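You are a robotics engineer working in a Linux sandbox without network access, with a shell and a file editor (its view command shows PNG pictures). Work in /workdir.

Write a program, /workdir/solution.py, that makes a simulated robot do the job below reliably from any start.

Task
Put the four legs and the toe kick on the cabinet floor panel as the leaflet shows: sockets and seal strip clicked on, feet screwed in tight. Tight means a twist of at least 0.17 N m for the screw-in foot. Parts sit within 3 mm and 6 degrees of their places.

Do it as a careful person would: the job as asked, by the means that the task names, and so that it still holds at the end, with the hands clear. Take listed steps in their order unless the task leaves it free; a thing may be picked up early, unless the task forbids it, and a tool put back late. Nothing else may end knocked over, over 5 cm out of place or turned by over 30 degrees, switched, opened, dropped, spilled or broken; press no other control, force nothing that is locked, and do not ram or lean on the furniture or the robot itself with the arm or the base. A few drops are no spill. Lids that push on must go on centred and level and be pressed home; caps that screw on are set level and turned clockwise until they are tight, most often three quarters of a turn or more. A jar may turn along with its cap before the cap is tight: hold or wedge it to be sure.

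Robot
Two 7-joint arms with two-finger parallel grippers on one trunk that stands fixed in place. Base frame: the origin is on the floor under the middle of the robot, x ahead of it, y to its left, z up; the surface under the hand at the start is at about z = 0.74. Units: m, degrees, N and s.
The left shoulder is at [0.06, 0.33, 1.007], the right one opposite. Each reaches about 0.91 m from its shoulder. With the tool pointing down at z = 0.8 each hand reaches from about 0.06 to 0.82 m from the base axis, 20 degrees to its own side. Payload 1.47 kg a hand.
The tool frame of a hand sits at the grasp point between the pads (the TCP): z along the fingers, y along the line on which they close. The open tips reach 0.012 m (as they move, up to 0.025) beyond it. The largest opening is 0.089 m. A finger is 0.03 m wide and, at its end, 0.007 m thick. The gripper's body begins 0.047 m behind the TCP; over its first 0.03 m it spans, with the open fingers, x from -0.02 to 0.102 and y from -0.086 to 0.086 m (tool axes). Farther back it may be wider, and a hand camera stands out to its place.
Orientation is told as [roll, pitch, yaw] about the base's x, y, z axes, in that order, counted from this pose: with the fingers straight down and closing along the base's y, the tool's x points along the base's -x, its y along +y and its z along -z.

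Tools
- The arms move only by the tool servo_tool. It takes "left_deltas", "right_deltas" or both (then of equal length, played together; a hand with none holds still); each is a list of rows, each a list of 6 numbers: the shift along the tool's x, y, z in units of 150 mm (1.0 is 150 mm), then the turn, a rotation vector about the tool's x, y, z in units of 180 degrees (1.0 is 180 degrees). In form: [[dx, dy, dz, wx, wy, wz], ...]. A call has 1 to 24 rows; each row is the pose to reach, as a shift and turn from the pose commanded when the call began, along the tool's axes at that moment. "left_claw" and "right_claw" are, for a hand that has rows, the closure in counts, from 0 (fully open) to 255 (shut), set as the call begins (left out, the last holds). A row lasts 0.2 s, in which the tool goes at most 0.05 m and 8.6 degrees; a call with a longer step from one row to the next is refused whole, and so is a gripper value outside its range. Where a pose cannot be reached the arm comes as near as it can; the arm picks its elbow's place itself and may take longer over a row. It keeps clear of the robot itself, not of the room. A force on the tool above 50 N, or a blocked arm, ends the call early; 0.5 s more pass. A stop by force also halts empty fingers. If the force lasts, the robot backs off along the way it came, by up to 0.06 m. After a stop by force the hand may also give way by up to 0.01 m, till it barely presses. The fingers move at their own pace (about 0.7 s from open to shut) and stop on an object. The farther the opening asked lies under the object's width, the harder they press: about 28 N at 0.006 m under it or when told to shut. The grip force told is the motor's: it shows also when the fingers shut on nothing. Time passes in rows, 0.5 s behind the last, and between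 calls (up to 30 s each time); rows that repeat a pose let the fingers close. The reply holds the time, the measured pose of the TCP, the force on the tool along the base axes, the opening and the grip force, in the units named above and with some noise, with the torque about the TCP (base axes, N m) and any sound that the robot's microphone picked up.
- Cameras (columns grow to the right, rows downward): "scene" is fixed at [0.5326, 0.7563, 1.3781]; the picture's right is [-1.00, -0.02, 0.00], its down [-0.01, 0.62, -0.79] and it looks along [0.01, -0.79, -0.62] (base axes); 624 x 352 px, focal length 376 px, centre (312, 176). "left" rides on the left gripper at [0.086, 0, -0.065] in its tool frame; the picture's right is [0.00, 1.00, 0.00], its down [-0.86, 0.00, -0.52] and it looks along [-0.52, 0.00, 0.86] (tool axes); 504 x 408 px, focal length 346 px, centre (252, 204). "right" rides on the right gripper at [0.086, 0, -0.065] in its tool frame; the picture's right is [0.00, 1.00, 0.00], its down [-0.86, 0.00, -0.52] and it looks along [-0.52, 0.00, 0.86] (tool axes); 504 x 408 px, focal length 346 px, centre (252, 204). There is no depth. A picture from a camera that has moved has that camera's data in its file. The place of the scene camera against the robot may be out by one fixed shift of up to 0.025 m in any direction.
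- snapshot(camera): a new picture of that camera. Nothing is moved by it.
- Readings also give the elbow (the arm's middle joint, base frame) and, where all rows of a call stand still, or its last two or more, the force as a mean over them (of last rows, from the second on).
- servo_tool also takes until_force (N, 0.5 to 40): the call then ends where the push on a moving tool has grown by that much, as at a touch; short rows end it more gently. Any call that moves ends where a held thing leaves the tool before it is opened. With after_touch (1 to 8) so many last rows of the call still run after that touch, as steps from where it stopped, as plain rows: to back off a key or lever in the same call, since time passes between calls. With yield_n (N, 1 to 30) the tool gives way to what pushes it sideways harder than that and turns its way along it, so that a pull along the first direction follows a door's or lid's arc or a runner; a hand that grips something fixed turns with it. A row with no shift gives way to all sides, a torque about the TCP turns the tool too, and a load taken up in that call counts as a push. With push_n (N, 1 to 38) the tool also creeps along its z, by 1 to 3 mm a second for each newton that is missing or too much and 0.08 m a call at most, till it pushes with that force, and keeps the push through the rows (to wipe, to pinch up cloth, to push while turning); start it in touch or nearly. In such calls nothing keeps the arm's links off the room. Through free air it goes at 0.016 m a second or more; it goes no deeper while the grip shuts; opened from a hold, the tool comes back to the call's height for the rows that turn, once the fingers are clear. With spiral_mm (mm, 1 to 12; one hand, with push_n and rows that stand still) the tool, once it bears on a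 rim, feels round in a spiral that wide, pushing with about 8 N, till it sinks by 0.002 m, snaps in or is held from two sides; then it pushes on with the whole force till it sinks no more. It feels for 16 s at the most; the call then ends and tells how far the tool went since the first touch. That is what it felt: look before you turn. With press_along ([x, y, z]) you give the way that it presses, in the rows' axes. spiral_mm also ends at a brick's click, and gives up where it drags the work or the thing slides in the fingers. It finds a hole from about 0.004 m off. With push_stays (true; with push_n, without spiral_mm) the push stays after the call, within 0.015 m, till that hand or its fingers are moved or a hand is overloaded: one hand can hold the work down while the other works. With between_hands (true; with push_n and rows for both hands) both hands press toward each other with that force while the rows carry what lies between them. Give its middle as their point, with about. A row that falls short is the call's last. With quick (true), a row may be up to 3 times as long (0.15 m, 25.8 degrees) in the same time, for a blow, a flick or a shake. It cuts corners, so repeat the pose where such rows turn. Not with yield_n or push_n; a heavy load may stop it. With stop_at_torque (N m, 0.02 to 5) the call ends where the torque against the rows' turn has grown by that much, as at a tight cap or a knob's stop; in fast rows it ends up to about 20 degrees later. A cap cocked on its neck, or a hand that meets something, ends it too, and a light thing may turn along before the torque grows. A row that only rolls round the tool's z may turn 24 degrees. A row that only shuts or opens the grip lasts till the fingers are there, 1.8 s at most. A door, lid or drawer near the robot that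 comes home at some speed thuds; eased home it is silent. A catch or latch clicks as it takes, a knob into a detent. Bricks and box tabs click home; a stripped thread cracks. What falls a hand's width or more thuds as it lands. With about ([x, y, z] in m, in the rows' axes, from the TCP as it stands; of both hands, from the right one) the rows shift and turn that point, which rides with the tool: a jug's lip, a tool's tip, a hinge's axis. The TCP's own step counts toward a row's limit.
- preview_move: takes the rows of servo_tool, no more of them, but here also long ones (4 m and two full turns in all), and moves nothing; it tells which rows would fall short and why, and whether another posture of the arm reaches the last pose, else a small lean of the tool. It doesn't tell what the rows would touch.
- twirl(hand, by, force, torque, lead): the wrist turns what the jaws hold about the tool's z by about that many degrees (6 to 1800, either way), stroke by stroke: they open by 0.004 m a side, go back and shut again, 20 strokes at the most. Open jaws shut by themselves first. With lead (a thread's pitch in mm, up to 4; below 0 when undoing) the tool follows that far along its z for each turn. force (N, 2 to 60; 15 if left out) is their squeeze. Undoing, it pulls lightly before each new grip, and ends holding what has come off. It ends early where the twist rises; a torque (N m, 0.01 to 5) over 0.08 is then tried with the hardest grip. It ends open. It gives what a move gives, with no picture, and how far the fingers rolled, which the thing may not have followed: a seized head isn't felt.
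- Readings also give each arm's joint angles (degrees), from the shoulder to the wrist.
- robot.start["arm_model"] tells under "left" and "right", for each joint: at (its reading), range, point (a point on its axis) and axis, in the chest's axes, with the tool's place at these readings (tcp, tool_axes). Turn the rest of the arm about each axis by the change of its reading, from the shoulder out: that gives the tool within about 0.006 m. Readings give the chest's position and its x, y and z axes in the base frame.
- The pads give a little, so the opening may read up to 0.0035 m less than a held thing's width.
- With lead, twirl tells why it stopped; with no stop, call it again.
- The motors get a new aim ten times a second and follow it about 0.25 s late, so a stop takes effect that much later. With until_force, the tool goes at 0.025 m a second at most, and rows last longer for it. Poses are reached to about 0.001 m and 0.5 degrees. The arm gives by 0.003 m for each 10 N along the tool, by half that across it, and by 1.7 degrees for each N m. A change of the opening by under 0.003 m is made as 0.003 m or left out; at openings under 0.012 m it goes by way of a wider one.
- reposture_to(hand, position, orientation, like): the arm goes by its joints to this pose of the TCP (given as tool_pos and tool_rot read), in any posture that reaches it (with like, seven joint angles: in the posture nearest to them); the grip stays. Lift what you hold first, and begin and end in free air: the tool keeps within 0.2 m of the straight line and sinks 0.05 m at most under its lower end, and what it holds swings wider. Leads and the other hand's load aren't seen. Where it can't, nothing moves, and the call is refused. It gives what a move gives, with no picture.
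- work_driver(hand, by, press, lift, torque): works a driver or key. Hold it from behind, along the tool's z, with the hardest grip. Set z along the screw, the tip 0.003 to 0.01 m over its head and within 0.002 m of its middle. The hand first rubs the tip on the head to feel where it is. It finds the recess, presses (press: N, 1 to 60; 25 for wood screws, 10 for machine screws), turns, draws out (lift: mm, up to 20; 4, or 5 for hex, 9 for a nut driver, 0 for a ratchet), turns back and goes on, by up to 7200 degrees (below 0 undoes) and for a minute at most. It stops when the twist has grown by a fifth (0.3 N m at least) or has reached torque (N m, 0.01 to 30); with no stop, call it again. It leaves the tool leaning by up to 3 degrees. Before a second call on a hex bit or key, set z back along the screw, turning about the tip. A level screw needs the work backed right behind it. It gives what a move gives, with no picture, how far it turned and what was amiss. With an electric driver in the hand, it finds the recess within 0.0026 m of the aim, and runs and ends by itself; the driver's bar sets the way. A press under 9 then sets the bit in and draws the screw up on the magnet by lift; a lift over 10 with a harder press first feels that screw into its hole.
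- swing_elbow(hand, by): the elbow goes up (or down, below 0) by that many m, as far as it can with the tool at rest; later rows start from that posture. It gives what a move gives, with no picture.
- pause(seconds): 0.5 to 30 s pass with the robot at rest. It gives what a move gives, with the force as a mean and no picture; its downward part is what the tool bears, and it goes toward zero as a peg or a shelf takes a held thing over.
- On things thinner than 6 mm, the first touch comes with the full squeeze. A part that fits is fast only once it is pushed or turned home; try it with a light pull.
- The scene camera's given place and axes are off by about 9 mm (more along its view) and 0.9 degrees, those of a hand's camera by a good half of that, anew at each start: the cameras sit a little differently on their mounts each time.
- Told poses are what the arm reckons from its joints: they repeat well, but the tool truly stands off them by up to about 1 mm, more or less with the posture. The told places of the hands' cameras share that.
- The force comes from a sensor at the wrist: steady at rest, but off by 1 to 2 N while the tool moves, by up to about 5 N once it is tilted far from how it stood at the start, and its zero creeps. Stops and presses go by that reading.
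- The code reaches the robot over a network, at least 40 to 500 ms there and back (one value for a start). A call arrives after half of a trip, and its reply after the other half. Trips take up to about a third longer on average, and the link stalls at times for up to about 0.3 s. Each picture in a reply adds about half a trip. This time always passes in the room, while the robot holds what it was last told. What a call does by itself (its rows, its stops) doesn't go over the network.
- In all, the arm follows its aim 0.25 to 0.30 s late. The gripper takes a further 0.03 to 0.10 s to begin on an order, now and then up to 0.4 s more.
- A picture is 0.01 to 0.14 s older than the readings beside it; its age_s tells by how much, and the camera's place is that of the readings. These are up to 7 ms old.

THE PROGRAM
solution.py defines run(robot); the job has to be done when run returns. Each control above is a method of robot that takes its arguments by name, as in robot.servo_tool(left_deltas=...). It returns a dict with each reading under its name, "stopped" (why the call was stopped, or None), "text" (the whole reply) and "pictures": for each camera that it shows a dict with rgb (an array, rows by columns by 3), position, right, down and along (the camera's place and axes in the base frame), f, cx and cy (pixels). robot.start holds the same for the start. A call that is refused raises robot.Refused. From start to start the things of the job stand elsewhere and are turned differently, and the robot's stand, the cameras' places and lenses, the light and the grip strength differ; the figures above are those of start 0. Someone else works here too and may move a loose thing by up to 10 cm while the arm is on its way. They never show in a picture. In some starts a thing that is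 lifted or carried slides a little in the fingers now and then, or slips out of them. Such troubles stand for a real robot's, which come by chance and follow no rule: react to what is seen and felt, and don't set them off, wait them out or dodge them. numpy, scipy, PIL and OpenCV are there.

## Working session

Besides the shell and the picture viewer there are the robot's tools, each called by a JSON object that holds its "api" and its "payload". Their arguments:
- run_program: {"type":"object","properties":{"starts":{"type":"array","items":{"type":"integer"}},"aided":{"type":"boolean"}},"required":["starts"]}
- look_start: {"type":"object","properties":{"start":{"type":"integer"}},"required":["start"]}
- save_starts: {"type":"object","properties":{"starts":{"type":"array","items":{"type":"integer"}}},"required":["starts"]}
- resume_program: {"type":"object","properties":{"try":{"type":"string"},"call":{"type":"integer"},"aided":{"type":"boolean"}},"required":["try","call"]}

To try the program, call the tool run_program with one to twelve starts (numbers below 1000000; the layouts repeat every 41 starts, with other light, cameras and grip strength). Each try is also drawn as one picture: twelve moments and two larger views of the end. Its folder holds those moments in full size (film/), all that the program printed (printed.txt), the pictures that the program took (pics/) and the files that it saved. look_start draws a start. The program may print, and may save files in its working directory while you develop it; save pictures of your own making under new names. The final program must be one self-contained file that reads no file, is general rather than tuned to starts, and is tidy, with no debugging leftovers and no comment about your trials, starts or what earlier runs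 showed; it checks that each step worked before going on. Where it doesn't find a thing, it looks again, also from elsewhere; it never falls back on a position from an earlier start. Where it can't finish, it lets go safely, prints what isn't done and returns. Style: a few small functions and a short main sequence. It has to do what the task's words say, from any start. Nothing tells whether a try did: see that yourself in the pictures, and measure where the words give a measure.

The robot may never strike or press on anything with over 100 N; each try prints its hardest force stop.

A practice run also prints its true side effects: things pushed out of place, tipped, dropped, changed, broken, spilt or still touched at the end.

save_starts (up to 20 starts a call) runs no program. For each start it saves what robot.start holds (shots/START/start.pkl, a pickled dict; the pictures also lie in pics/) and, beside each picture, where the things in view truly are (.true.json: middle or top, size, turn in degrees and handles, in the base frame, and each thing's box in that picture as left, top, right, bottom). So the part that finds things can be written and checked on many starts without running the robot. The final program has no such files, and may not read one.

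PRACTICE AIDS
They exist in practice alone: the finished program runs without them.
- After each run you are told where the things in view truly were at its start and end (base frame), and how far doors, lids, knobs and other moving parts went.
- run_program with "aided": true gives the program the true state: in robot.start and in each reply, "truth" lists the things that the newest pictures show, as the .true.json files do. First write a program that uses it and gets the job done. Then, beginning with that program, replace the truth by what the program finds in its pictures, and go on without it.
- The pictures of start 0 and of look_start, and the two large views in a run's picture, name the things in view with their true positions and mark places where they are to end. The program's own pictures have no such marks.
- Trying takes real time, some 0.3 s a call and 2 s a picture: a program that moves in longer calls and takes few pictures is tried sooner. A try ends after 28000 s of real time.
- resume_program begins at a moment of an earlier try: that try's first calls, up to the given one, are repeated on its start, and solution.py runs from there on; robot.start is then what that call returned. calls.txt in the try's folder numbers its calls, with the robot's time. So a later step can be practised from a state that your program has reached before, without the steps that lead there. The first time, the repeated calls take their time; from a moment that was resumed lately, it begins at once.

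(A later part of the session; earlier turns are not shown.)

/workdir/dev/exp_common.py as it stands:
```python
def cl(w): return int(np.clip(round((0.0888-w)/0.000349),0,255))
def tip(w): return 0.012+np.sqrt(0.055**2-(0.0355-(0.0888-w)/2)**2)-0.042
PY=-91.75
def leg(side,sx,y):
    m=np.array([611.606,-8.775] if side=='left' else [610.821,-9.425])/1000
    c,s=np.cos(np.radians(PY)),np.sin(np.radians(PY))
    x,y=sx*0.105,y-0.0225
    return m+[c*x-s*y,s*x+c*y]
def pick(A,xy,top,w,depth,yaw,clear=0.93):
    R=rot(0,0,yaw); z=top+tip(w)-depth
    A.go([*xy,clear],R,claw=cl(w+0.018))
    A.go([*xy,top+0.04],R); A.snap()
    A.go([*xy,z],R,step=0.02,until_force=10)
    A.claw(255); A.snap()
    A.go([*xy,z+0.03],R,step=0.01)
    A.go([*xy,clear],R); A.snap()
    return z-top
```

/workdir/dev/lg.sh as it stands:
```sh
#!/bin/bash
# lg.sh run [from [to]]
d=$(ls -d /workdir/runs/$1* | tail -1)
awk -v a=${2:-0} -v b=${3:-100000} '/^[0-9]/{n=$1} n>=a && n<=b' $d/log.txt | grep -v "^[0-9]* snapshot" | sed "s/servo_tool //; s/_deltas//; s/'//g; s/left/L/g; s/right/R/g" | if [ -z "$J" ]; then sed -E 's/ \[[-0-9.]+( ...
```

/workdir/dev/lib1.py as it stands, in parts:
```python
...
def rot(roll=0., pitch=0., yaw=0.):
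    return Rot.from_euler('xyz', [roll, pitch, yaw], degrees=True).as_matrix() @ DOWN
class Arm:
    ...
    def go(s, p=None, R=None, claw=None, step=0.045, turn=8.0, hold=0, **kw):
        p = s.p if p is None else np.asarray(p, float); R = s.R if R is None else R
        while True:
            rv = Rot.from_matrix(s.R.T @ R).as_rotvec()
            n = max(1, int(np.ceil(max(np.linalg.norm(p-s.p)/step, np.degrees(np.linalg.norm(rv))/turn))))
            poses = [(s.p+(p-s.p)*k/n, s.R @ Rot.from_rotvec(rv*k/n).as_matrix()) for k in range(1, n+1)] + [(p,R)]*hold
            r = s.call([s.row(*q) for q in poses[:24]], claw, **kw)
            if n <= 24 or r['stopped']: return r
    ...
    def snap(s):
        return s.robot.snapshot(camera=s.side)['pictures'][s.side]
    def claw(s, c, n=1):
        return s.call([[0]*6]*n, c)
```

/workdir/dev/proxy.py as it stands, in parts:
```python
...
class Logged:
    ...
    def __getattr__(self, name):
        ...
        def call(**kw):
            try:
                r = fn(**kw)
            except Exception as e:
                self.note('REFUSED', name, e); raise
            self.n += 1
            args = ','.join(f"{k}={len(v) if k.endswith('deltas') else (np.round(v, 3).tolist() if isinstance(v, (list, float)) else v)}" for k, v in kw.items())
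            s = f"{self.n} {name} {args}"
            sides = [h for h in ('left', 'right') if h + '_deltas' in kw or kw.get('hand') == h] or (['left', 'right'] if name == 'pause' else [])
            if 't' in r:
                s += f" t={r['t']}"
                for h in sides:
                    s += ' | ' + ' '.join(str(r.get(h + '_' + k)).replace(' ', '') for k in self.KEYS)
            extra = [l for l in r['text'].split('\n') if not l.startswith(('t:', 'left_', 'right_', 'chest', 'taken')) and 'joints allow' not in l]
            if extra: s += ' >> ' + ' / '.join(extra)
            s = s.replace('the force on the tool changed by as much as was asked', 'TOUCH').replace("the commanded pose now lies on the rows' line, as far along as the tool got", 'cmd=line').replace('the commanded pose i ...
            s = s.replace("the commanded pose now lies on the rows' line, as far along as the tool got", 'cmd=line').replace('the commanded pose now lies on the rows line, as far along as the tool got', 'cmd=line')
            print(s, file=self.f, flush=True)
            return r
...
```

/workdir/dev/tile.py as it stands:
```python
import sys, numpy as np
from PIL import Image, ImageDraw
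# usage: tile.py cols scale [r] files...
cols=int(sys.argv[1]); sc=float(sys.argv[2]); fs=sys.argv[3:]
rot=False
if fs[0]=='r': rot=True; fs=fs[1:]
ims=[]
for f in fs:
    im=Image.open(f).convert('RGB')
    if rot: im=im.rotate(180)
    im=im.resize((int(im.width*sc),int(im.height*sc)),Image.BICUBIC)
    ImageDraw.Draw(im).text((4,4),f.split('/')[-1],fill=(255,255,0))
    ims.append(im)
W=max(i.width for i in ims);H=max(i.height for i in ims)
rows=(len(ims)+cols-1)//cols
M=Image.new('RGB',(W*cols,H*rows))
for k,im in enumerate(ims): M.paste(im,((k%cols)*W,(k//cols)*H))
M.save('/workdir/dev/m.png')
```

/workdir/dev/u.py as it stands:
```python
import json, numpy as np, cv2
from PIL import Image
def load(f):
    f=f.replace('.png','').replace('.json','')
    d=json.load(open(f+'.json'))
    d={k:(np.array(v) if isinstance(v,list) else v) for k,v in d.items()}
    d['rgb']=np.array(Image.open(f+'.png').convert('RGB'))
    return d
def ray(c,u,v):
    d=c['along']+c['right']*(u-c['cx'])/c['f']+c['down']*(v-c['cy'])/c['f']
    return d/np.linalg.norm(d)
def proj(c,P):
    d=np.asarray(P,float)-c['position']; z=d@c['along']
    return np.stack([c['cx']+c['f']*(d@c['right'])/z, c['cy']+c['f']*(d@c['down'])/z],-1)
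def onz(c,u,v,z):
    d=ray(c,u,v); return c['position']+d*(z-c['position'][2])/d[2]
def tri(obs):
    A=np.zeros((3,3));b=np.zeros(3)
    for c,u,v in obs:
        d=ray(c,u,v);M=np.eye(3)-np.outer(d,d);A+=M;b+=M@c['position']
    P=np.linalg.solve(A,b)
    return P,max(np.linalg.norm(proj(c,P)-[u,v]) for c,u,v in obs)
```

```bash
cd /workdir; dev/lg.sh 008 14; python3 dev/tile.py 6 0.65 $(ls runs/008_start0/pics/*.png | tail -n 24)
```

```text
14 L=3 t=118.7 | [0.5302,-0.071,0.8391] [0.2,0.3,88.6] [-0.1,0.1,0.0] [-0.01,-0.02,0.01] 0.0425 KEYS ["L joints allow a turn about the tools z of"]
16 L=2 t=120.4 | [0.5304,-0.1117,0.8014] [0.1,-0.2,88.8] [0.3,-0.3,0.4] [0.04,0.03,-0.01] 0.0425 KEYS ["L joints allow a turn about the tools z of"]
17 L=1 t=121.5 | [0.5302,-0.1109,0.802] [0.1,-0.2,88.8] [0.4,0.0,-0.2] [-0.01,0.04,0.0] 0.0425 KEYS ["L joints allow a turn about the tools z of"]
19 L=3 t=124.1 | [0.5292,-0.1109,0.7998] [-0.1,-0.2,88.5] [0.6,0.1,0.0] [-0.02,0.07,0.0] 0.0425 KEYS ["L joints allow a turn about the tools z of"]
20 L=3 t=125.6 | [0.5295,-0.111,0.7996] [-0.1,-0.2,88.5] [0.7,0.0,1.2] [-0.02,0.07,0.0] 0.0425 KEYS ["L joints allow a turn about the tools z of"]
21 L=3 t=127.0 | [0.5295,-0.111,0.7996] [-0.1,-0.2,88.5] [0.2,0.5,2.6] [-0.01,0.08,0.0] 0.0425 KEYS ["L joints allow a turn about the tools z of"]
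22 L=3 t=128.5 | [0.5295,-0.111,0.7996] [-0.1,-0.1,88.5] [-0.5,1.2,4.1] [-0.02,0.11,-0.02] 0.0425 KEYS ["L joints allow a turn about the tools z of"]
23 L=3 t=129.9 | [0.5298,-0.1112,0.7995] [-0.1,-0.1,88.5] [-1.1,1.1,5.5] [0.03,0.07,-0.01] 0.0425 KEYS ["L joints allow a turn about the tools z of"]
24 L=3 t=131.3 | [0.5308,-0.1126,0.7982] [-0.3,0.1,88.5] [1.2,-1.6,3.5] [-0.07,-0.03,0.03] 0.0425 KEYS ["L joints allow a turn about the tools z of"]
25 L=3 t=132.8 | [0.5306,-0.1126,0.7964] [-0.3,0.0,88.5] [1.6,-1.3,3.3] [-0.06,-0.04,0.02] 0.0425 KEYS ["L joints allow a turn about the tools z of"]
26 L=3 t=134.2 | [0.5306,-0.1125,0.7964] [-0.4,0.1,88.5] [1.5,-2.2,3.9] [-0.05,-0.06,0.02] 0.0425 KEYS ["L joints allow a turn about the tools z of"]
27 L=3 t=135.7 | [0.5307,-0.1126,0.7959] [-0.3,0.0,88.5] [0.5,-0.4,5.4] [-0.02,-0.05,0.02] 0.0425 KEYS ["L joints allow a turn about the tools z of"]
28 L=3 t=137.1 | [0.5304,-0.1126,0.7956] [-0.4,0.1,88.5] [0.5,-0.9,6.8] [-0.04,0.02,0.03] 0.0425 KEYS ["L joints allow a turn about the tools z of"]
29 L=3 t=138.6 | [0.5307,-0.1127,0.7939] [-0.3,0.0,88.6] [0.4,0.2,6.2] [-0.02,0.05,0.03] 0.0425 KEYS ["L joints allow a turn about the tools z of"]
30 L=3 t=140.0 | [0.5306,-0.1127,0.7938] [-0.4,0.0,88.6] [0.3,-0.8,7.0] [0.01,0.05,0.05] 0.0425 KEYS ["L joints allow a turn about the tools z of"]
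31 L=3 t=141.4 | [0.5307,-0.1128,0.7938] [-0.3,-0.1,88.6] [-0.9,1.2,8.9] [0.06,0.08,0.04] 0.0425 KEYS ["L joints allow a turn about the tools z of"]
32 L=3 t=142.9 | [0.5307,-0.1127,0.7936] [-0.3,0.0,88.6] [-0.9,0.6,10.0] [0.01,0.11,0.05] 0.0425 KEYS ["L joints allow a turn about the tools z of"]
33 L=3 t=144.3 | [0.5307,-0.1127,0.7936] [-0.3,0.1,88.6] [-0.9,0.7,9.7] [0.0,0.11,0.05] 0.0425 KEYS ["L joints allow a turn about the tools z of"]
34 L=3 t=145.7 | [0.5307,-0.1128,0.7933] [-0.3,0.1,88.6] [-1.7,1.1,11.2] [0.04,0.1,0.06] 0.0425 KEYS ["L joints allow a turn about the tools z of"]
35 L=3 t=147.2 | [0.5307,-0.1129,0.793] [-0.3,0.1,88.6] [-2.2,1.4,12.4] [0.08,0.14,0.06] 0.0425 KEYS ["L joints allow a turn about the tools z of"]
36 L=3 t=148.6 | [0.5306,-0.1128,0.7927] [-0.3,0.0,88.6] [-3.0,2.1,14.0] [0.11,0.15,0.05] 0.0425 KEYS ["L joints allow a turn about the tools z of"]
37 L=3 t=150.0 | [0.5306,-0.1128,0.7926] [-0.3,0.0,88.6] [-3.3,2.5,14.5] [0.1,0.15,0.05] 0.0425 KEYS ["L joints allow a turn about the tools z of"]
38 L=3 t=151.4 | [0.5306,-0.1129,0.7923] [-0.3,0.0,88.6] [-3.9,3.2,15.7] [0.12,0.2,0.06] 0.0425 KEYS ["L joints allow a turn about the tools z of"]
39 L=3 t=152.9 | [0.5309,-0.1131,0.7888] [-0.3,0.1,88.6] [-2.1,1.2,11.9] [0.1,0.17,0.05] 0.0425 >> heard: snap KEYS ["L joints allow a turn about the tools z of", heard]
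40 L=3 t=154.3 | [0.531,-0.1131,0.7885] [-0.2,0.1,88.6] [-3.3,2.3,14.0] [0.09,0.19,0.05] 0.0425 KEYS ["L joints allow a turn about the tools z of"]
41 L=3 t=155.8 | [0.5311,-0.1131,0.7885] [-0.2,0.1,88.6] [-3.3,2.4,14.5] [0.1,0.24,0.06] 0.0425 KEYS ["L joints allow a turn about the tools z of"]
42 L=3 t=157.2 | [0.5311,-0.1131,0.7885] [-0.1,0.1,88.6] [-3.9,3.0,15.9] [0.1,0.31,0.04] 0.0425 KEYS ["L joints allow a turn about the tools z of"]
43 L=3 t=158.6 | [0.5308,-0.1129,0.7885] [-0.1,0.1,88.5] [1.3,-2.4,1.8] [-0.18,0.05,0.0] 0.0425 KEYS ["L joints allow a turn about the tools z of"]
44 L=1,L_claw=77 t=159.8 | [0.5296,-0.1108,0.7864] [-0.2,0.1,88.5] [0.3,0.0,-0.5] [-0.01,0.04,0.01] 0.0625 KEYS ["L joints allow a turn about the tools z of"]
45 L=2 t=161.1 | [0.5307,-0.1116,0.8511] [-0.1,0.1,88.6] [0.7,0.1,-0.6] [0.0,0.11,-0.01] 0.0625 KEYS ["L joints allow a turn about the tools z of"]
47 L=3 t=163.7 | [0.5303,-0.1121,0.9485] [0.1,-0.1,88.6] [0.5,-0.2,0.0] [0.03,0.06,0.01] 0.0625 KEYS ["L joints allow a turn about the tools z of"]
48 L=12,L_claw=77 t=167.8 | [0.6633,0.2125,0.9317] [0.0,0.1,-4.1] [0.4,-0.3,-0.3] [0.04,0.05,0.0] 0.0625 KEYS ["L joints allow a turn about the tools z of"]
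49 L=3 t=169.3 | [0.6625,0.2137,0.8153] [0.1,0.0,-4.1] [0.0,0.2,0.2] [-0.04,0.0,0.01] 0.0625 KEYS ["L joints allow a turn about the tools z of"]
51 until_force=10,L=2 t=172.6 | [0.6649,0.2147,0.7883] [0.1,-0.1,-4.1] [-0.1,0.1,-0.4] [-0.01,-0.03,0.0] 0.0625 KEYS ["L joints allow a turn about the tools z of"]
52 L=1,L_claw=255 t=174.6 | [0.6647,0.2146,0.788] [0.1,-0.1,-4.1] [0.1,0.0,-0.3] [0.0,0.01,0.0] 0.044 KEYS ["L joints allow a turn about the tools z of"]
54 L=3 t=176.6 | [0.6626,0.2137,0.8162] [0.1,-0.1,-4.1] [0.2,0.1,-0.4] [-0.02,0.03,0.01] 0.044 KEYS ["L joints allow a turn about the tools z of"]
55 L=3 t=178.1 | [0.663,0.2139,0.9288] [0.0,0.5,-3.7] [0.5,0.0,-0.9] [0.0,0.07,0.0] 0.044 KEYS ["L joints allow a turn about the tools z of"]
57 L=4 t=180.2 | [0.537,0.099,0.9305] [-0.1,-0.5,-1.6] [0.2,-0.1,-0.3] [0.03,0.03,0.0] 0.044 KEYS ["L joints allow a turn about the tools z of"]
59 L=2 t=182.0 | [0.5763,0.0982,0.8929] [-0.2,0.0,-1.7] [0.3,-0.2,-0.3] [0.03,0.03,0.0] 0.044 KEYS ["L joints allow a turn about the tools z of"]
61 L=2 t=183.9 | [0.5369,0.0986,0.8694] [0.2,0.3,-1.8] [0.4,-0.5,-0.3] [0.07,0.04,0.01] 0.044 KEYS ["L joints allow a turn about the tools z of"]
63 until_force=4,L=13 t=187.9 | [0.5377,0.0982,0.8102] [-0.1,-0.1,-1.8] [0.6,0.1,0.2] [0.02,0.07,0.0] 0.044 >> row 13: TOUCH; the commanded pose now lies on the rows line, as far along as the tool got KEYS ["L joints allow a turn about the tools z of", stopped in row 13 (L hand)]
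65 push_n=12,spiral_mm=3,L=3 t=205.9 | [0.5379,0.0985,0.8089] [-0.2,-0.3,-2.4] [-5.8,-2.0,10.6] [0.22,0.16,-0.04] 0.044 >> the L tool went since the first touch: [0.0004, 0.0007, -0.0011] KEYS ["L joints allow a turn about the tools z of", the L tool went since the first touch]
67 L=1,L_claw=94 t=207.9 | [0.5386,0.0986,0.8092] [-0.2,-0.2,-2.4] [0.4,-0.2,-0.1] [0.03,0.06,0.0] 0.0559 KEYS ["L joints allow a turn about the tools z of"]
68 L=3 t=209.4 | [0.5372,0.1022,0.8936] [0.2,0.2,-1.9] [0.4,-0.2,-0.5] [0.03,0.05,0.01] 0.0559 KEYS ["L joints allow a turn about the tools z of"]
70 L=2 t=211.1 | [0.5367,0.0984,0.9511] [0.1,-0.2,-1.9] [0.4,-0.4,-0.3] [0.06,0.06,0.01] 0.0559 KEYS ["L joints allow a turn about the tools z of"]
71 L=12 t=214.3 | [0.3189,0.4194,1.0488] [0.0,0.1,90.2] [0.6,-0.5,-0.2] [0.07,0.11,0.0] 0.0559 KEYS ["L joints allow a turn about the tools z of"]
72 R=5,R_claw=60 t=216.2 | [0.4579,-0.3083,0.9492] [-0.4,-0.3,-90.0] [0.1,0.3,0.0] [-0.05,0.01,0.01] 0.0684 KEYS ["R joints allow a turn about the tools z of"]
73 R=3 t=217.6 | [0.4576,-0.3061,0.8305] [-0.1,0.1,-90.1] [-0.4,0.7,-0.1] [-0.06,-0.04,0.02] 0.0684 KEYS ["R joints allow a turn about the tools z of"]
75 until_force=10,R=2 t=220.1 | [0.4592,-0.3073,0.7994] [0.1,0.2,-90.1] [-0.1,0.2,0.3] [-0.01,-0.01,0.01] 0.0684 KEYS ["R joints allow a turn about the tools z of"]
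76 R=1,R_claw=255 t=221.9 | [0.4587,-0.3076,0.7995] [0.1,0.2,-90.1] [-0.3,-0.1,0.2] [0.01,-0.02,0.01] 0.05 KEYS ["R joints allow a turn about the tools z of"]
78 R=4 t=224.1 | [0.4579,-0.3069,0.8301] [0.2,-0.4,-89.7] [0.0,-0.1,-0.2] [0.03,0.01,0.01] 0.05 KEYS ["R joints allow a turn about the tools z of"]
79 R=3 t=225.6 | [0.4582,-0.307,0.95] [-0.2,0.2,-90.1] [-0.2,0.1,-0.4] [0.0,-0.02,0.02] 0.05 KEYS ["R joints allow a turn about the tools z of"]
81 R=8 t=228.5 | [0.5505,-0.0003,0.95] [0.0,0.0,-90.2] [0.3,-0.5,0.0] [0.07,0.04,0.0] 0.05 KEYS ["R joints allow a turn about the tools z of"]
83 R=2 t=230.2 | [0.5359,0.0578,0.922] [0.3,-0.1,-89.6] [0.1,-0.2,0.0] [0.02,0.01,0.01] 0.05 KEYS ["R joints allow a turn about the tools z of"]
85 R=2 t=232.1 | [0.5355,0.0981,0.8962] [-0.1,0.1,-90.2] [-0.1,-0.1,-0.1] [0.03,-0.03,0.01] 0.05 KEYS ["R joints allow a turn about the tools z of"]
87 until_force=4,R=7 t=234.4 | [0.5369,0.0977,0.8855] [-0.1,0.1,-90.2] [0.1,-0.3,0.6] [0.01,-0.03,0.01] 0.05 >> row 4: TOUCH; the commanded pose now lies on the rows line, as far along as the tool got KEYS ["R joints allow a turn about the tools z of", stopped in row 4 (R hand)]
89 push_n=8,spiral_mm=3,R=3 t=252.4 | [0.5376,0.0961,0.8851] [-0.5,0.6,-90.6] [-2.6,2.6,6.6] [0.19,0.22,0.04] 0.05 >> the R tool went since the first touch: [0.0011, -0.0017, -0.0003] KEYS ["R joints allow a turn about the tools z of", the R tool went since the first touch]
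91 twirl hand=R,by=360,force=25,torque=0.25,lead=3 t=272.9 | [0.5355,0.0957,0.8823] [1.1,-0.1,90.5] [0.1,0.1,-0.3] [0.0,0.03,0.01] 0.0736 >> fingers rolled: 360.0 / strokes: 3 KEYS [fingers rolled, strokes]
93 twirl hand=R,by=360,force=25,torque=0.25,lead=3 t=301.9 | [0.5373,0.0957,0.8785] [0.8,-0.6,90.8] [0.0,0.1,-0.2] [-0.01,0.0,0.01] 0.0736 >> fingers rolled: 360.0 / strokes: 3 KEYS [fingers rolled, strokes]
95 twirl hand=R,by=360,force=25,torque=0.25,lead=3 t=330.9 | [0.5367,0.0952,0.8749] [0.9,-0.3,90.4] [0.1,-0.1,-0.3] [0.02,0.02,0.02] 0.0733 >> fingers rolled: 360.0 / strokes: 3 KEYS [fingers rolled, strokes]
97 R=23 t=336.8 | [0.5363,0.0974,0.95] [0.1,-0.1,-89.7] [0.1,-0.3,-0.4] [0.05,0.01,0.01] 0.0733 KEYS ["R joints allow a turn about the tools z of"]
```

View /workdir/dev/m.png

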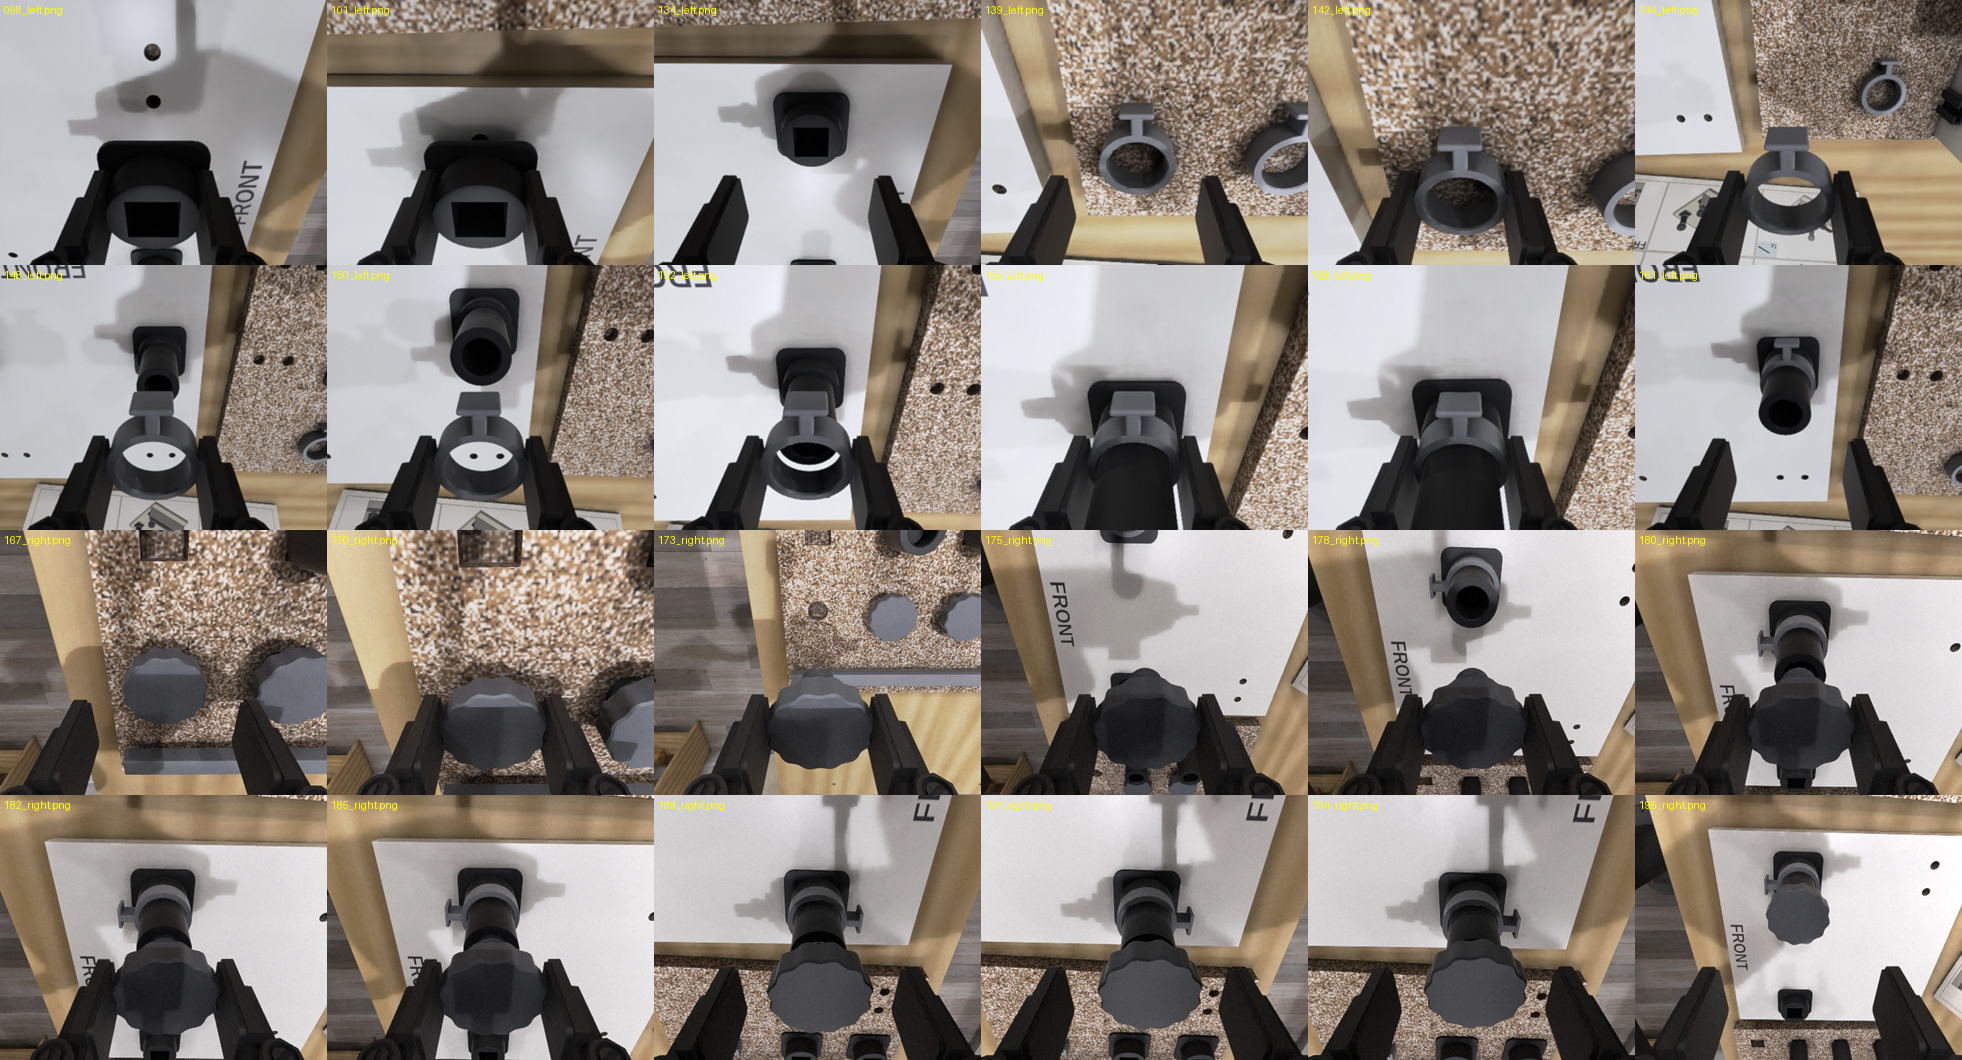

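```bash
cd /workdir; tail -n 6 runs/008_start0/calls.txt; python3 - <<'E'
s=open('dev/proxy.py').read()
a=s.index("            if set(r) - {"); b=s.index("            print(s, file")
s=s[:a]+"            s = s.replace(\"the commanded pose now lies on the rows' line, as far along as the tool got\", 'cmd=line').replace('the commanded pose now lies on the rows line, as far along as the tool got', 'cmd=line')\n"+s[b:]
open('dev/proxy.py','w').write(s)
E
grep -m1 "lies on" runs/008_start0/log.txt | sed 's/.*>> //' | cut -c1-150
cat dev/lib1.py dev/proxy.py dev/exp_common.py > solution.py; cat >> solution.py <<'E'
def run(robot):
    robot=Logged(robot)
    L, Rr = Arm(robot,'left'), Arm(robot,'right')
    xy=leg('right',-1,-0.055)+[-0.0007,0]
    for k in range(9):
        Rr.go([*xy,0.8705-0.0006*k],rot(0,0,-60),claw=cl(0.062),turn=8)
        Rr.claw(255)
        r=Rr.call([[0,0,0.0001*i/0.15,0,0,10*i/180] for i in range(1,11)],stop_at_torque=0.25)
        Rr.call([[0]*6]*3)
        if r['stopped']:
            for j in range(8):
                Rr.call([[0,0,0,0,0,1/180]]*3)
                if Rr.last['right_ft_torque'][2]>0.4: break
            Rr.claw(cl(0.062)); break
        Rr.claw(cl(0.062))
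    Rr.go([*xy,0.93]); Rr.snap()
E
```

```text
157 301.9 s twirl
158 302.2 s snapshot
159 330.9 s twirl
160 331.2 s snapshot
161 336.8 s servo_tool
162 337.1 s snapshot
row 13: TOUCH; the commanded pose now lies on the row's line, as far along as the tool got KEYS ["left joints allow a turn about the tool's z of", 'st
```

```bash
cd /workdir; sed -i "s/on the rows' line/on the row's line/g" dev/proxy.py; sed -i "s/on the rows' line/on the row's line/g" solution.py; tail -n 20 solution.py
```

```text
    A.claw(255); A.snap()
    A.go([*xy,z+0.03],R,step=0.01)
    A.go([*xy,clear],R); A.snap()
    return z-top
def run(robot):
    robot=Logged(robot)
    L, Rr = Arm(robot,'left'), Arm(robot,'right')
    xy=leg('right',-1,-0.055)+[-0.0007,0]
    for k in range(9):
        Rr.go([*xy,0.8705-0.0006*k],rot(0,0,-60),claw=cl(0.062),turn=8)
        Rr.claw(255)
        r=Rr.call([[0,0,0.0001*i/0.15,0,0,10*i/180] for i in range(1,11)],stop_at_torque=0.25)
        Rr.call([[0]*6]*3)
        if r['stopped']:
            for j in range(8):
                Rr.call([[0,0,0,0,0,1/180]]*3)
                if Rr.last['right_ft_torque'][2]>0.4: break
            Rr.claw(cl(0.062)); break
        Rr.claw(cl(0.062))
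    Rr.go([*xy,0.93]); Rr.snap()
```

{"api": "resume_program", "payload": {"try": "runs/008_start0", "call": 161}}

```text
start 0: the program ran to its end; ended at 370 s after 20 calls; force stops 0; side effects: none; picture: runs/009_start0/film.png
truly, at the start (base frame, m): cabinet floor panel middle [0.589, -0.009, 0.749], turned -92.0 degrees; leg tube middle [0.458, -0.227, 0.782], turned -90.0 degrees; leg tube middle [0.536, -0.227, 0.782], turned -90.0 degrees; leg tube middle [0.614, -0.227, 0.782], turned -90.0 degrees; leg tube middle [0.692, -0.227, 0.782], turned -90.0 degrees; toe kick clip middle [0.663, 0.303, 0.768], turned -94.0 degrees; toe kick clip middle [0.657, 0.214, 0.768], turned -94.0 degrees; toe kick middle [0.58, 0.387, 0.796], turned 176.0 degrees; leg socket middle [0.463, 0.318, 0.766], turned -94.0 degrees; screw-in foot middle [0.458, -0.307, 0.768], turned -90.0 degrees; leg socket middle [0.456, 0.228, 0.766], turned -94.0 degrees; screw-in foot middle [0.536, -0.307, 0.768], turned -90.0 degrees; leg socket middle [0.554, 0.311, 0.766], turned -94.0 degrees; screw-in foot middle [0.614, -0.307, 0.768], turned -90.0 degrees; leg socket middle [0.548, 0.221, 0.766], turned -94.0 degrees; screw-in foot middle [0.692, -0.307, 0.768], turned -90.0 degrees
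truly, at the end (base frame, m): cabinet floor panel middle [0.587, -0.009, 0.749], turned -91.0 degrees; leg tube middle [0.535, 0.097, 0.8], turned -92.0 degrees; leg tube middle [0.614, -0.227, 0.782], turned -90.0 degrees; leg tube middle [0.692, -0.227, 0.782], turned -90.0 degrees; toe kick clip middle [0.663, 0.303, 0.768], turned -94.0 degrees; toe kick clip middle [0.529, 0.097, 0.79], turned -93.0 degrees; toe kick middle [0.58, 0.387, 0.796], turned 176.0 degrees; leg socket middle [0.463, 0.318, 0.766], turned -94.0 degrees; screw-in foot middle [0.535, 0.097, 0.836], turned 89.0 degrees; leg socket middle [0.535, 0.097, 0.765], turned -91.0 degrees; leg socket middle [0.554, 0.311, 0.766], turned -94.0 degrees; leg socket middle [0.53, -0.113, 0.765], turned -91.0 degrees; screw-in foot middle [0.692, -0.307, 0.768], turned -90.0 degrees; seal strip middle [0.575, -0.39, 0.774], turned 0.0 degrees; socket board middle [0.574, 0.3, 0.75], turned -94.0 degrees; leg leaflet middle [0.895, 0.074, 0.873], turned -100.0 degrees
```

```bash
cd /workdir; dev/lg.sh 009
```

```text
1 R=4,R_claw=77 t=338.5 | [0.5359,0.0984,0.8715] [0.1,0.1,-60.4] [0.1,-0.2,0.1] [0.05,0.02,0.01] 0.0625
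2 R=1,R_claw=255 t=340.4 | [0.5355,0.0982,0.8706] [0.1,0.1,-60.3] [0.1,-0.1,-0.1] [0.03,0.02,0.01] 0.05
3 stop_at_torque=0.25,R=10 t=343.2 | [0.5362,0.0969,0.8693] [0.3,0.0,-160.8] [-0.1,-2.5,0.0] [-0.27,0.01,0.04] 0.05
4 R=3 t=344.7 | [0.5362,0.0969,0.8693] [0.3,0.1,-160.8] [0.0,-2.6,-0.1] [-0.25,0.0,0.04] 0.05
5 R=1,R_claw=77 t=345.9 | [0.5362,0.0989,0.8701] [-0.2,0.2,-160.3] [-0.1,-0.3,-0.4] [0.05,-0.01,0.0] 0.0614
6 R=13,R_claw=77 t=349.3 | [0.5357,0.0967,0.8693] [0.0,0.0,-59.9] [0.1,-0.1,-0.2] [0.03,0.02,0.0] 0.0614
7 R=1,R_claw=255 t=351.0 | [0.5356,0.097,0.8695] [0.0,0.1,-60.0] [-0.1,-0.1,-0.3] [0.03,0.0,0.01] 0.0488
8 stop_at_torque=0.25,R=10 t=353.8 | [0.5352,0.0971,0.8686] [0.3,-0.4,-141.9] [-0.3,-0.5,-0.4] [0.03,-0.01,-0.23] 0.0488 >> row 10: the torque grew by the amount asked; cmd=meas
9 R=3 t=355.2 | [0.5353,0.097,0.8686] [0.3,-0.4,-141.9] [-0.2,-0.3,-0.5] [0.04,0.0,-0.25] 0.0488
10 R=3 t=356.6 | [0.5352,0.097,0.8685] [0.3,-0.3,-142.6] [-0.2,-0.3,-0.4] [0.04,-0.01,-0.12] 0.0488
11 R=3 t=358.1 | [0.5352,0.097,0.8685] [0.3,-0.3,-143.5] [0.1,-0.1,-0.3] [0.01,0.01,-0.01] 0.0488
12 R=3 t=359.6 | [0.5351,0.0971,0.8685] [0.3,-0.3,-144.5] [0.2,0.1,-0.2] [0.05,0.03,0.0] 0.0488
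13 R=3 t=361.0 | [0.5351,0.097,0.8685] [0.3,-0.3,-145.5] [0.0,-0.1,-0.1] [0.0,0.01,0.01] 0.0488
14 R=3 t=362.5 | [0.5351,0.097,0.8685] [0.3,-0.3,-146.3] [-0.1,-0.2,-0.3] [0.01,0.01,0.11] 0.0488
15 R=3 t=364.0 | [0.535,0.097,0.8685] [0.3,-0.3,-146.9] [-0.1,-0.2,-0.2] [0.03,-0.01,0.22] 0.0488
16 R=3 t=365.4 | [0.535,0.097,0.8685] [0.4,-0.2,-147.9] [-0.2,-0.3,-0.2] [0.06,-0.03,0.3] 0.0488
17 R=3 t=366.9 | [0.535,0.097,0.8685] [0.4,-0.2,-148.9] [0.0,-0.2,-0.2] [0.05,0.01,0.31] 0.0488
18 R=1,R_claw=77 t=368.1 | [0.535,0.097,0.8686] [0.4,-0.2,-149.4] [0.0,0.0,-0.4] [0.03,0.01,0.01] 0.0622
19 R=2 t=369.4 | [0.5365,0.0979,0.9307] [0.3,-0.1,-149.4] [-0.1,0.0,0.1] [0.02,-0.01,0.01] 0.0622
```

```bash
cd /workdir; mkdir -p src; cat > src/a_geom.py <<'E'
"""Assemble the cabinet base: sockets, tubes, clips, feet, toe kick and seal strip.

Each hand calibrates its camera on the holes of the floor panel.  Parts are
found by their outlines and measured by fitting edge models to the pictures,
before the grasp, in the fingers and once more when they are in place.
"""
import itertools

import cv2
import numpy as np
from scipy import ndimage
from scipy.optimize import least_squares
from scipy.spatial.transform import Rotation

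inv = np.linalg.inv


class Trouble(Exception):
    """A step did not work; the message says what was seen or felt."""


# ---------------------------------------------------------------- poses

def pose(x=0.0, y=0.0, z=0.0, yaw=0.0, pitch=0.0, roll=0.0):
    result = np.eye(4)
    result[:3, :3] = Rotation.from_euler("xyz", [roll, pitch, yaw], degrees=True).as_matrix()
    result[:3, 3] = x, y, z
    return result


def twist(shift, turn):
    """The pose made of a shift and a rotation vector."""
    result = pose(*shift)
    result[:3, :3] = Rotation.from_rotvec(turn).as_matrix()
    return result


def apply(frame, points):
    return np.asarray(points, float) @ frame[:3, :3].T + frame[:3, 3]


def turn_of(frame):
    return Rotation.from_matrix(frame[:3, :3]).as_rotvec()


def yaw_of(frame):
    return np.degrees(np.arctan2(frame[1, 0], frame[0, 0]))


def tilt_of(frame):
    return np.degrees(np.arccos(np.clip(frame[2, 2], -1.0, 1.0)))


def distance(a, b):
    return np.linalg.norm(a[:3, 3] - b[:3, 3])


def wrap(angle, period=360.0):
    return (angle + period / 2) % period - period / 2


def unit(vectors):
    return vectors / np.maximum(np.linalg.norm(vectors, axis=-1, keepdims=True), 1e-12)


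DOWN = pose(pitch=180.0)


# ---------------------------------------------------------------- shapes

def circle(radius, x=0.0, y=0.0):
    angles = np.linspace(0.0, 2 * np.pi, 36, endpoint=False)
    return np.c_[x + radius * np.cos(angles), y + radius * np.sin(angles)]


def rectangle(width, depth, x=0.0, y=0.0, radius=0.0):
    corners = np.array([[1, 1], [-1, 1], [-1, -1], [1, -1]]) * [width / 2 - radius, depth / 2 - radius]
    angles = np.radians(np.linspace(0, 90, 5 if radius else 1) + 90 * np.arange(4)[:, None])
    arcs = radius * np.stack([np.cos(angles), np.sin(angles)], -1)
    return (corners[:, None] + arcs).reshape(-1, 2) + [x, y]


def trace(corners, spacing=0.002):
    """Evenly spaced points along a line through the corners, and its direction there."""
    legs = np.diff(corners, axis=0)
    run = np.r_[0.0, np.cumsum(np.linalg.norm(legs, axis=1))]
    count = max(1, round(run[-1] / spacing))
    at = (np.arange(count) + 0.5) * run[-1] / count
    leg = np.searchsorted(run, at) - 1
    directions = unit(legs[leg])
    return np.c_[corners[leg] + directions * (at - run[leg])[:, None], directions]


def rim(outline, z):
    return trace(np.c_[np.vstack([outline, outline[:1]]), np.full(len(outline) + 1, z)])


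class Prism:
    """A convex outline drawn out between two heights."""

    def __init__(self, outline, bottom, top=0.0, sharp=True):
        self.outline, self.bottom, self.top, self.sharp = outline, bottom, top, sharp
        sides = unit(np.roll(outline, -1, axis=0) - outline) @ [[0, -1, 0], [1, 0, 0]]
        self.normals = np.vstack([sides, [0, 0, 1], [0, 0, -1]])
        self.offsets = np.r_[(sides[:, :2] * outline).sum(1), top, -bottom]
        self.corners = np.vstack([np.c_[outline, np.full(len(outline), z)] for z in (bottom, top)])
        self.rims = np.vstack([rim(outline, top), rim(outline, bottom)])

    def edges(self, eye):
        facing = (self.normals @ eye > self.offsets)[:-2]
        flanks = self.outline[facing != np.roll(facing, 1)]
        return np.vstack([self.rims] + [trace(np.array([[*p, self.bottom], [*p, self.top]])) for p in flanks])

    def hides(self, points, eye):
        room = self.offsets - 0.0003 - points @ self.normals.T
        rate = (eye - points) @ self.normals.T
        at = room / np.where(np.abs(rate) < 1e-12, 1e-12, rate)
        enter = np.where(rate <= -1e-12, at, 0.0).max(1)
        leave = np.where(rate > -1e-12, at, 1.0).min(1)
        return np.maximum(enter, 0.0) < leave

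    def gap(self, points):
        return (points @ self.normals.T - self.offsets).max(1).min()


class Shape:
    """Convex solids, and the rims of the hollows in their top faces."""

    def __init__(self, prisms, hollows=()):
        self.prisms, self.hollows = prisms, hollows
        self.corners = np.vstack([prism.corners for prism in prisms])

    def edges(self, eye):
        return np.vstack([prism.edges(eye) for prism in self.prisms if prism.sharp]
                         + [rim(outline, 0.0) for outline in self.hollows] + [np.zeros((0, 6))])


class Thing:
    """A shape at a pose."""

    def __init__(self, shape, frame):
        self.shape, self.pose = shape, frame

    def edges(self, eye):
        edges = self.shape.edges(apply(inv(self.pose), eye))
        return np.c_[apply(self.pose, edges[:, :3]), edges[:, 3:] @ self.pose[:3, :3].T]

    def hides(self, points, eye):
        back = inv(self.pose)
        points, eye = apply(back, points), apply(back, eye)
        return np.any([prism.hides(points, eye) for prism in self.shape.prisms], axis=0)

    def gap(self, points):
        points = apply(inv(self.pose), points)
        return min(prism.gap(points) for prism in self.shape.prisms)

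    def heights(self):
        z = apply(self.pose, self.shape.corners)[:, 2]
        return z.min(), z.max()


E
cat > src/b_models.py <<'E'
# ---------------------------------------------------------------- the parts
# Every part has its origin in the middle of its top face.  The panel's front is toward its -y.

LEGS = [(x, y) for y in (-0.055, 0.100) for x in (-0.105, 0.105)]
HOLES = np.array([(x + peg, y, 0.0) for x, y in LEGS for peg in (-0.016, 0.016)])
PANEL = Shape([Prism(rectangle(0.300, 0.305), -0.018)], [circle(0.0048, x, y) for x, y, _ in HOLES])

SOCKET = Shape([Prism(circle(0.022), -0.020), Prism(rectangle(0.056, 0.056, radius=0.008), -0.024, -0.020)]
               + [Prism(circle(0.0045, x), -0.035, -0.024, sharp=False) for x in (-0.016, 0.016)],
               [rectangle(0.0246, 0.0246)])
TUBE = Shape([Prism(circle(0.017), -0.055), Prism(rectangle(0.024, 0.024), -0.074, -0.055)], [circle(0.0115)])
CLIP = Shape([Prism(circle(0.022), -0.016), Prism(rectangle(0.006, 0.011, y=-0.026), -0.016),
              Prism(rectangle(0.018, 0.003, y=-0.0325), -0.016)], [circle(0.0176)])
FOOT = Shape([Prism(circle(0.0243), -0.012), Prism(circle(0.011), -0.046, -0.012)])
KICK = Shape([Prism(rectangle(0.300, 0.012), -0.096)]
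             + [Prism(rectangle(0.026, 0.010, x, 0.011), -0.080, -0.056) for x in (-0.105, 0.105)])
STRIP = Shape([Prism(rectangle(0.300, 0.018), -0.013)])


def fingertip(opening):
    """How far the fingertips reach beyond the TCP; the fingers swing on 55 mm links."""
    return np.sqrt(0.055 ** 2 - (opening / 2 - 0.009) ** 2) - 0.030


def fingers(tool, opening):
    """The two fingers as things that get in the camera's way."""
    tip = fingertip(opening)
    pad = np.array([[0.009, tip], [-0.009, tip], [-0.016, tip - 0.025], [-0.016, -0.06],
                    [0.016, -0.06], [0.016, tip - 0.025]])
    shape = Shape([Prism(pad, opening / 2 - 0.0005, opening / 2 + 0.008),
                   Prism(pad - [0.0, 0.012], opening / 2, opening / 2 + 0.013),
                   Prism(pad - [0.0, 0.030], opening / 2, opening / 2 + 0.035)])
    return [Thing(shape, tool @ pose(yaw=yaw, roll=90.0)) for yaw in (0.0, 180.0)]


E
cat > src/c_vision.py <<'E'
# ---------------------------------------------------------------- measuring in pictures

def camera_pose(picture):
    frame = pose(*picture["position"])
    axes = np.column_stack([picture["right"], picture["down"], picture["along"]])
    frame[:3, :3] = Rotation.from_matrix(axes).as_matrix()
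    return frame


class View:
    """A picture with the pose of its camera, and the things in the hand that block the view."""

    def __init__(self, picture, mount, blockers=()):
        self.rgb = picture["rgb"].astype(np.float32)
        self.smooth = cv2.GaussianBlur(self.rgb, (0, 0), 0.7)
        self.told = camera_pose(picture)
        self.pose = self.told @ mount
        self.focal = picture["f"]
        self.centre = np.array([picture["cx"], picture["cy"]]) - 0.5
        self.blockers = list(blockers)

    @property
    def eye(self):
        return self.pose[:3, 3]

    def project(self, points):
        local = apply(inv(self.pose), points)
        return self.centre + self.focal * local[..., :2] / np.maximum(local[..., 2:], 1e-3)

    def on_level(self, pixels, z):
        rays = np.c_[(pixels - self.centre) / self.focal, np.ones(len(pixels))] @ self.pose[:3, :3].T
        return self.eye + rays * (z - self.eye[2]) / rays[:, 2:]

    def shows(self, points, others=(), border=4):
        """Which points lie in the picture with nothing in front of them."""
        pixels = self.project(points)
        seen = ((pixels > border) & (pixels < np.array(self.rgb.shape[1::-1]) - 1 - border)).all(1)
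        for thing in (*self.blockers, *others):
            if seen.any():
                seen[seen] = ~thing.hides(points[seen], self.eye)
        return seen


def sample(image, pixels):
    pixels = pixels.astype(np.float32)
    rows = pixels.reshape(len(pixels), -1, 2)
    values = cv2.remap(image, rows[..., 0], rows[..., 1], cv2.INTER_LINEAR, borderMode=cv2.BORDER_REPLICATE)
    return values.reshape(pixels.shape[:-1] + image.shape[2:])


def seek_edges(view, pixels, along, reach):
    """Look across each expected edge: how far off the real one lies (px), and how clear it is (0 to 1)."""
    across = along @ [[0, 1], [-1, 0]]
    steps = np.arange(-reach - 3.0, reach + 3.1, 0.5)
    patch = sample(view.smooth, pixels[:, None, None] + steps[:, None, None] * across[:, None, None]
                   + np.linspace(-4, 4, 5)[:, None] * along[:, None, None])
    profile = patch.mean(2)
    slope = np.linalg.norm(profile[:, 2:] - profile[:, :-2], axis=2)[:, 4:-4]
    grain = ndimage.uniform_filter1d(np.linalg.norm(patch.std(2), axis=2), 3, axis=1)
    calm_side = np.minimum(grain[:, :-10], grain[:, 10:])
    clarity = slope / (2.0 + calm_side + 0.01 * profile[:, 5:-5].sum(2))
    peaks = (slope[:, 1:-1] >= slope[:, :-2]) & (slope[:, 1:-1] > slope[:, 2:])
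    merit = peaks * np.minimum(clarity[:, 1:-1], 4.0) / (1 + (steps[6:-6] / reach) ** 2)
    best, rows = merit.argmax(1) + 1, np.arange(len(pixels))
    before, peak, after = (slope[rows, best + k] for k in (-1, 0, 1))
    offset = steps[best + 5] + np.clip(0.25 * (after - before) / (2 * peak - before - after + 1e-6), -0.25, 0.25)
    return offset, np.clip(clarity[rows, best] - 0.5, 0.0, 1.0) * peaks[rows, best - 1]


def edge_errors(view, edges, pivot, reach):
    """Edge offsets, their clarity, and how they change with a shift and a turn about the pivot."""
    points = edges[:, :3]
    pixels = view.project(points)
    along = unit(view.project(points + 1e-4 * edges[:, 3:]) - pixels)
    offset, clarity = seek_edges(view, pixels, along, reach)
    across = along @ [[0, 1], [-1, 0]]
    by_shift = np.stack([((view.project(points + 1e-5 * axis) - pixels) * across).sum(1) / 1e-5
                         for axis in np.eye(3)], 1)
    return offset, clarity, np.c_[by_shift, np.cross(points - pivot, by_shift)]


def fit(things, views, slack, others=(), reaches=(8, 5, 3, 2, 2)):
    """Move the things together till their edges lie on those in the pictures.

    slack is how far they may be off: (x, y, z) in m and (roll, pitch, yaw) in degrees.
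    Returns the first thing's new pose and the share of the visible edges that was found.
    """
    pivot = things[0].pose[:3, 3]
    prior = np.diag(np.maximum(np.r_[slack[:3], np.radians(slack[3:])], 1e-6) ** -2.0)
    seen = []
    for view in views:
        edges = np.vstack([thing.edges(view.eye) for thing in things])
        edges = edges[view.shows(edges[:, :3], (*things, *others))]
        if len(edges):
            seen.append((view, edges))
    if sum(len(edges) for _, edges in seen) < 20:
        return things[0].pose, 0.0
    change, motion = np.zeros(6), np.eye(4)
    for reach in reaches:
        found = [edge_errors(view, np.c_[apply(motion, edges[:, :3]), edges[:, 3:] @ motion[:3, :3].T],
                             pivot + change[:3], reach) for view, edges in seen]
        offset, clarity, rates = (np.concatenate(column) for column in zip(*found))
        step = np.zeros(6)
        for spread in reach * np.array([1.0, 0.6, 0.4, 0.3, 0.3]):
            weighted = rates.T * 0.25 * clarity / (1 + ((offset - rates @ step) / spread) ** 2) ** 2
            step = np.linalg.solve(weighted @ rates + prior, weighted @ offset - prior @ change)
        change += step
        motion = twist(pivot + change[:3], change[3:]) @ pose(*-pivot)
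    support = np.mean(clarity * (np.abs(offset - rates @ step) < 1.0))
    return motion @ things[0].pose, support


E
cat > dev/v.py <<'E'
import sys,json,pickle,glob,time; sys.path.insert(0,'/workdir/dev')
from PIL import Image, ImageDraw
import u
for f in sorted(glob.glob('/workdir/src/[a-y]_*.py')): exec(compile(open(f).read(),f,'exec'))
np.set_printoptions(precision=4,suppress=True,linewidth=200)
M0={'left':twist(np.array([4.783,-1.135,3.95])/1000,np.radians([0.173,-0.024,-0.098])),'right':twist(np.array([-1.217,2.272,5.897])/1000,np.radians([0.245,0.04,0.152]))}
NOM=np.eye(4);NOM[:3,:3]=np.array([[0,-0.8565,-0.5162],[1,0,0],[0,-0.5162,0.8565]]);NOM[:3,3]=[0.0868,0,-0.0655]
def V(f,w=0.0888,mount=None):
    p=u.load(f if f.startswith('/') else '/workdir/runs/'+f); side='left' if 'left' in f else 'right'
    v=View(p,M0[side] if mount is None else mount); v.tool=v.told@inv(NOM); v.blockers=fingers(v.tool,w); return v
def show(v,things,others=(),box=None,sc=3,gamma=0.6,blk=False,txt=''):
    im=(255*(v.rgb/255)**gamma).astype(np.uint8)
    e=np.vstack([t.edges(v.eye) for t in things]); e=e[v.shows(e[:,:3],(*things,*others))]
    px=v.project(e[:,:3])
    if blk: px=np.vstack([px]+[v.project(t.edges(v.eye)[:,:3]) for t in v.blockers])
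    if box is None:
        c=(px.max(0)+px.min(0))/2 if len(px) else np.array([252,204]); h=max(np.ptp(px,axis=0).max()/2+12,30) if len(px) else 200
    else: c,h=np.array(box[:2]),box[2]
    S=480; k=S/(2*h)
    A=np.array([[k,0,S/2-k*c[0]],[0,k,S/2-k*c[1]]])
    out=cv2.warpAffine(im,A,(S,S),flags=cv2.INTER_CUBIC)
    for p in px@A[:,:2].T+A[:,2]:
        if abs(p).max()<2000: cv2.circle(out,(int(round(p[0]*8)),int(round(p[1]*8))),9,(255,0,0),-1,cv2.LINE_AA,3)
    cv2.putText(out,txt,(3,14),0,0.45,(255,255,0),1,cv2.LINE_AA)
    return out
def save(ims,cols=4,scale=1):
    ims=list(ims)
    while len(ims)%cols: ims.append(ims[0]*0)
    M=np.vstack([np.hstack(ims[i:i+cols]) for i in range(0,len(ims),cols)])
    if scale!=1: M=cv2.resize(M,None,fx=scale,fy=scale,interpolation=cv2.INTER_AREA)
    Image.fromarray(M).save('/workdir/dev/m.png')
def desc(T):
    e=Rotation.from_matrix(T[:3,:3]).as_euler('xyz',degrees=True)
    return '[%.4f %.4f %.4f | %.1f %.1f %.2f]'%(*T[:3,3],*e)
E
cat > dev/t1.py <<'E'
exec(open('/workdir/dev/v.py').read())
d='005_start0/pics/'
ims=[]
def go(shape,T,fs,slack,w=0.0888,n=2,blk=False):
    vs=[V(f,w) for f in fs]; t=time.time()
    T2,s=fit([Thing(shape,T)],vs,slack); T2,s=fit([Thing(shape,T2)],vs,slack)
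    print(fs[0],desc(T2),'%.2f'%s,'%.2fs'%(time.time()-t))
    for v in vs[:n]: ims.append(show(v,[Thing(shape,T2)],blk=blk))
S=(0.004,0.004,0.004,0,0,4)
go(SOCKET,pose(0.456,0.228,0.784,-94),[d+'038_left',d+'041_left','007_start0/pics/026_left'],S)
go(CLIP,pose(0.663,0.2136,0.776,-94),[d+'045_left','008_start0/pics/139_left'],S)
go(TUBE,pose(0.458,-0.227,0.819,-90),[d+'032_right',d+'029_right'],S,n=1)
go(FOOT,pose(0.458,-0.307,0.791,-90),[d+'034_right',d+'029_right',d+'032_right'],S,n=1)
go(KICK,pose(0.5803,0.392,0.844,176),[d+'055_left',d+'050_left',d+'052_left'],S,n=3)
go(PANEL,pose(0.589,-0.009,0.759,-91.7),['006_start0/pics/018_left','006_start0/pics/028_left'],S,n=1)
go(TUBE,pose(0.5506,0,0.955,-91.6),['007_start0/pics/065_right'],(0.004,0.004,0.004,2,2,4),w=0.034,blk=True)
go(SOCKET,pose(0.5361,0.1386,0.832,-91.6),['007_start0/pics/037_left'],(0.004,0.004,0.004,2,2,4),w=0.044,blk=True)
save(ims)
E
python3 dev/t1.py
```

```text
005_start0/pics/038_left [0.4562 0.2282 0.7851 | 0.0 -0.0 -94.20] 0.71 0.13s
005_start0/pics/045_left [0.6627 0.2138 0.7773 | 0.0 0.0 -94.17] 0.64 0.07s
005_start0/pics/032_right [0.4574 -0.2269 0.8197 | 0.0 0.0 -91.23] 0.80 0.06s
005_start0/pics/034_right [0.4575 -0.3066 0.7908 | 0.0 0.0 -90.52] 0.45 0.07s
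005_start0/pics/055_left [0.5797 0.3916 0.8451 | -0.0 0.0 175.94] 0.59 0.20s
006_start0/pics/018_left [0.5893 -0.0084 0.7551 | -0.0 -0.0 -91.76] 0.41 0.19s
007_start0/pics/065_right [0.5491 -0.0001 0.9551 | -0.8 0.1 -91.46] 0.75 0.03s
007_start0/pics/037_left [0.5364 0.1398 0.8325 | -0.1 -0.8 -91.55] 0.69 0.04s
```

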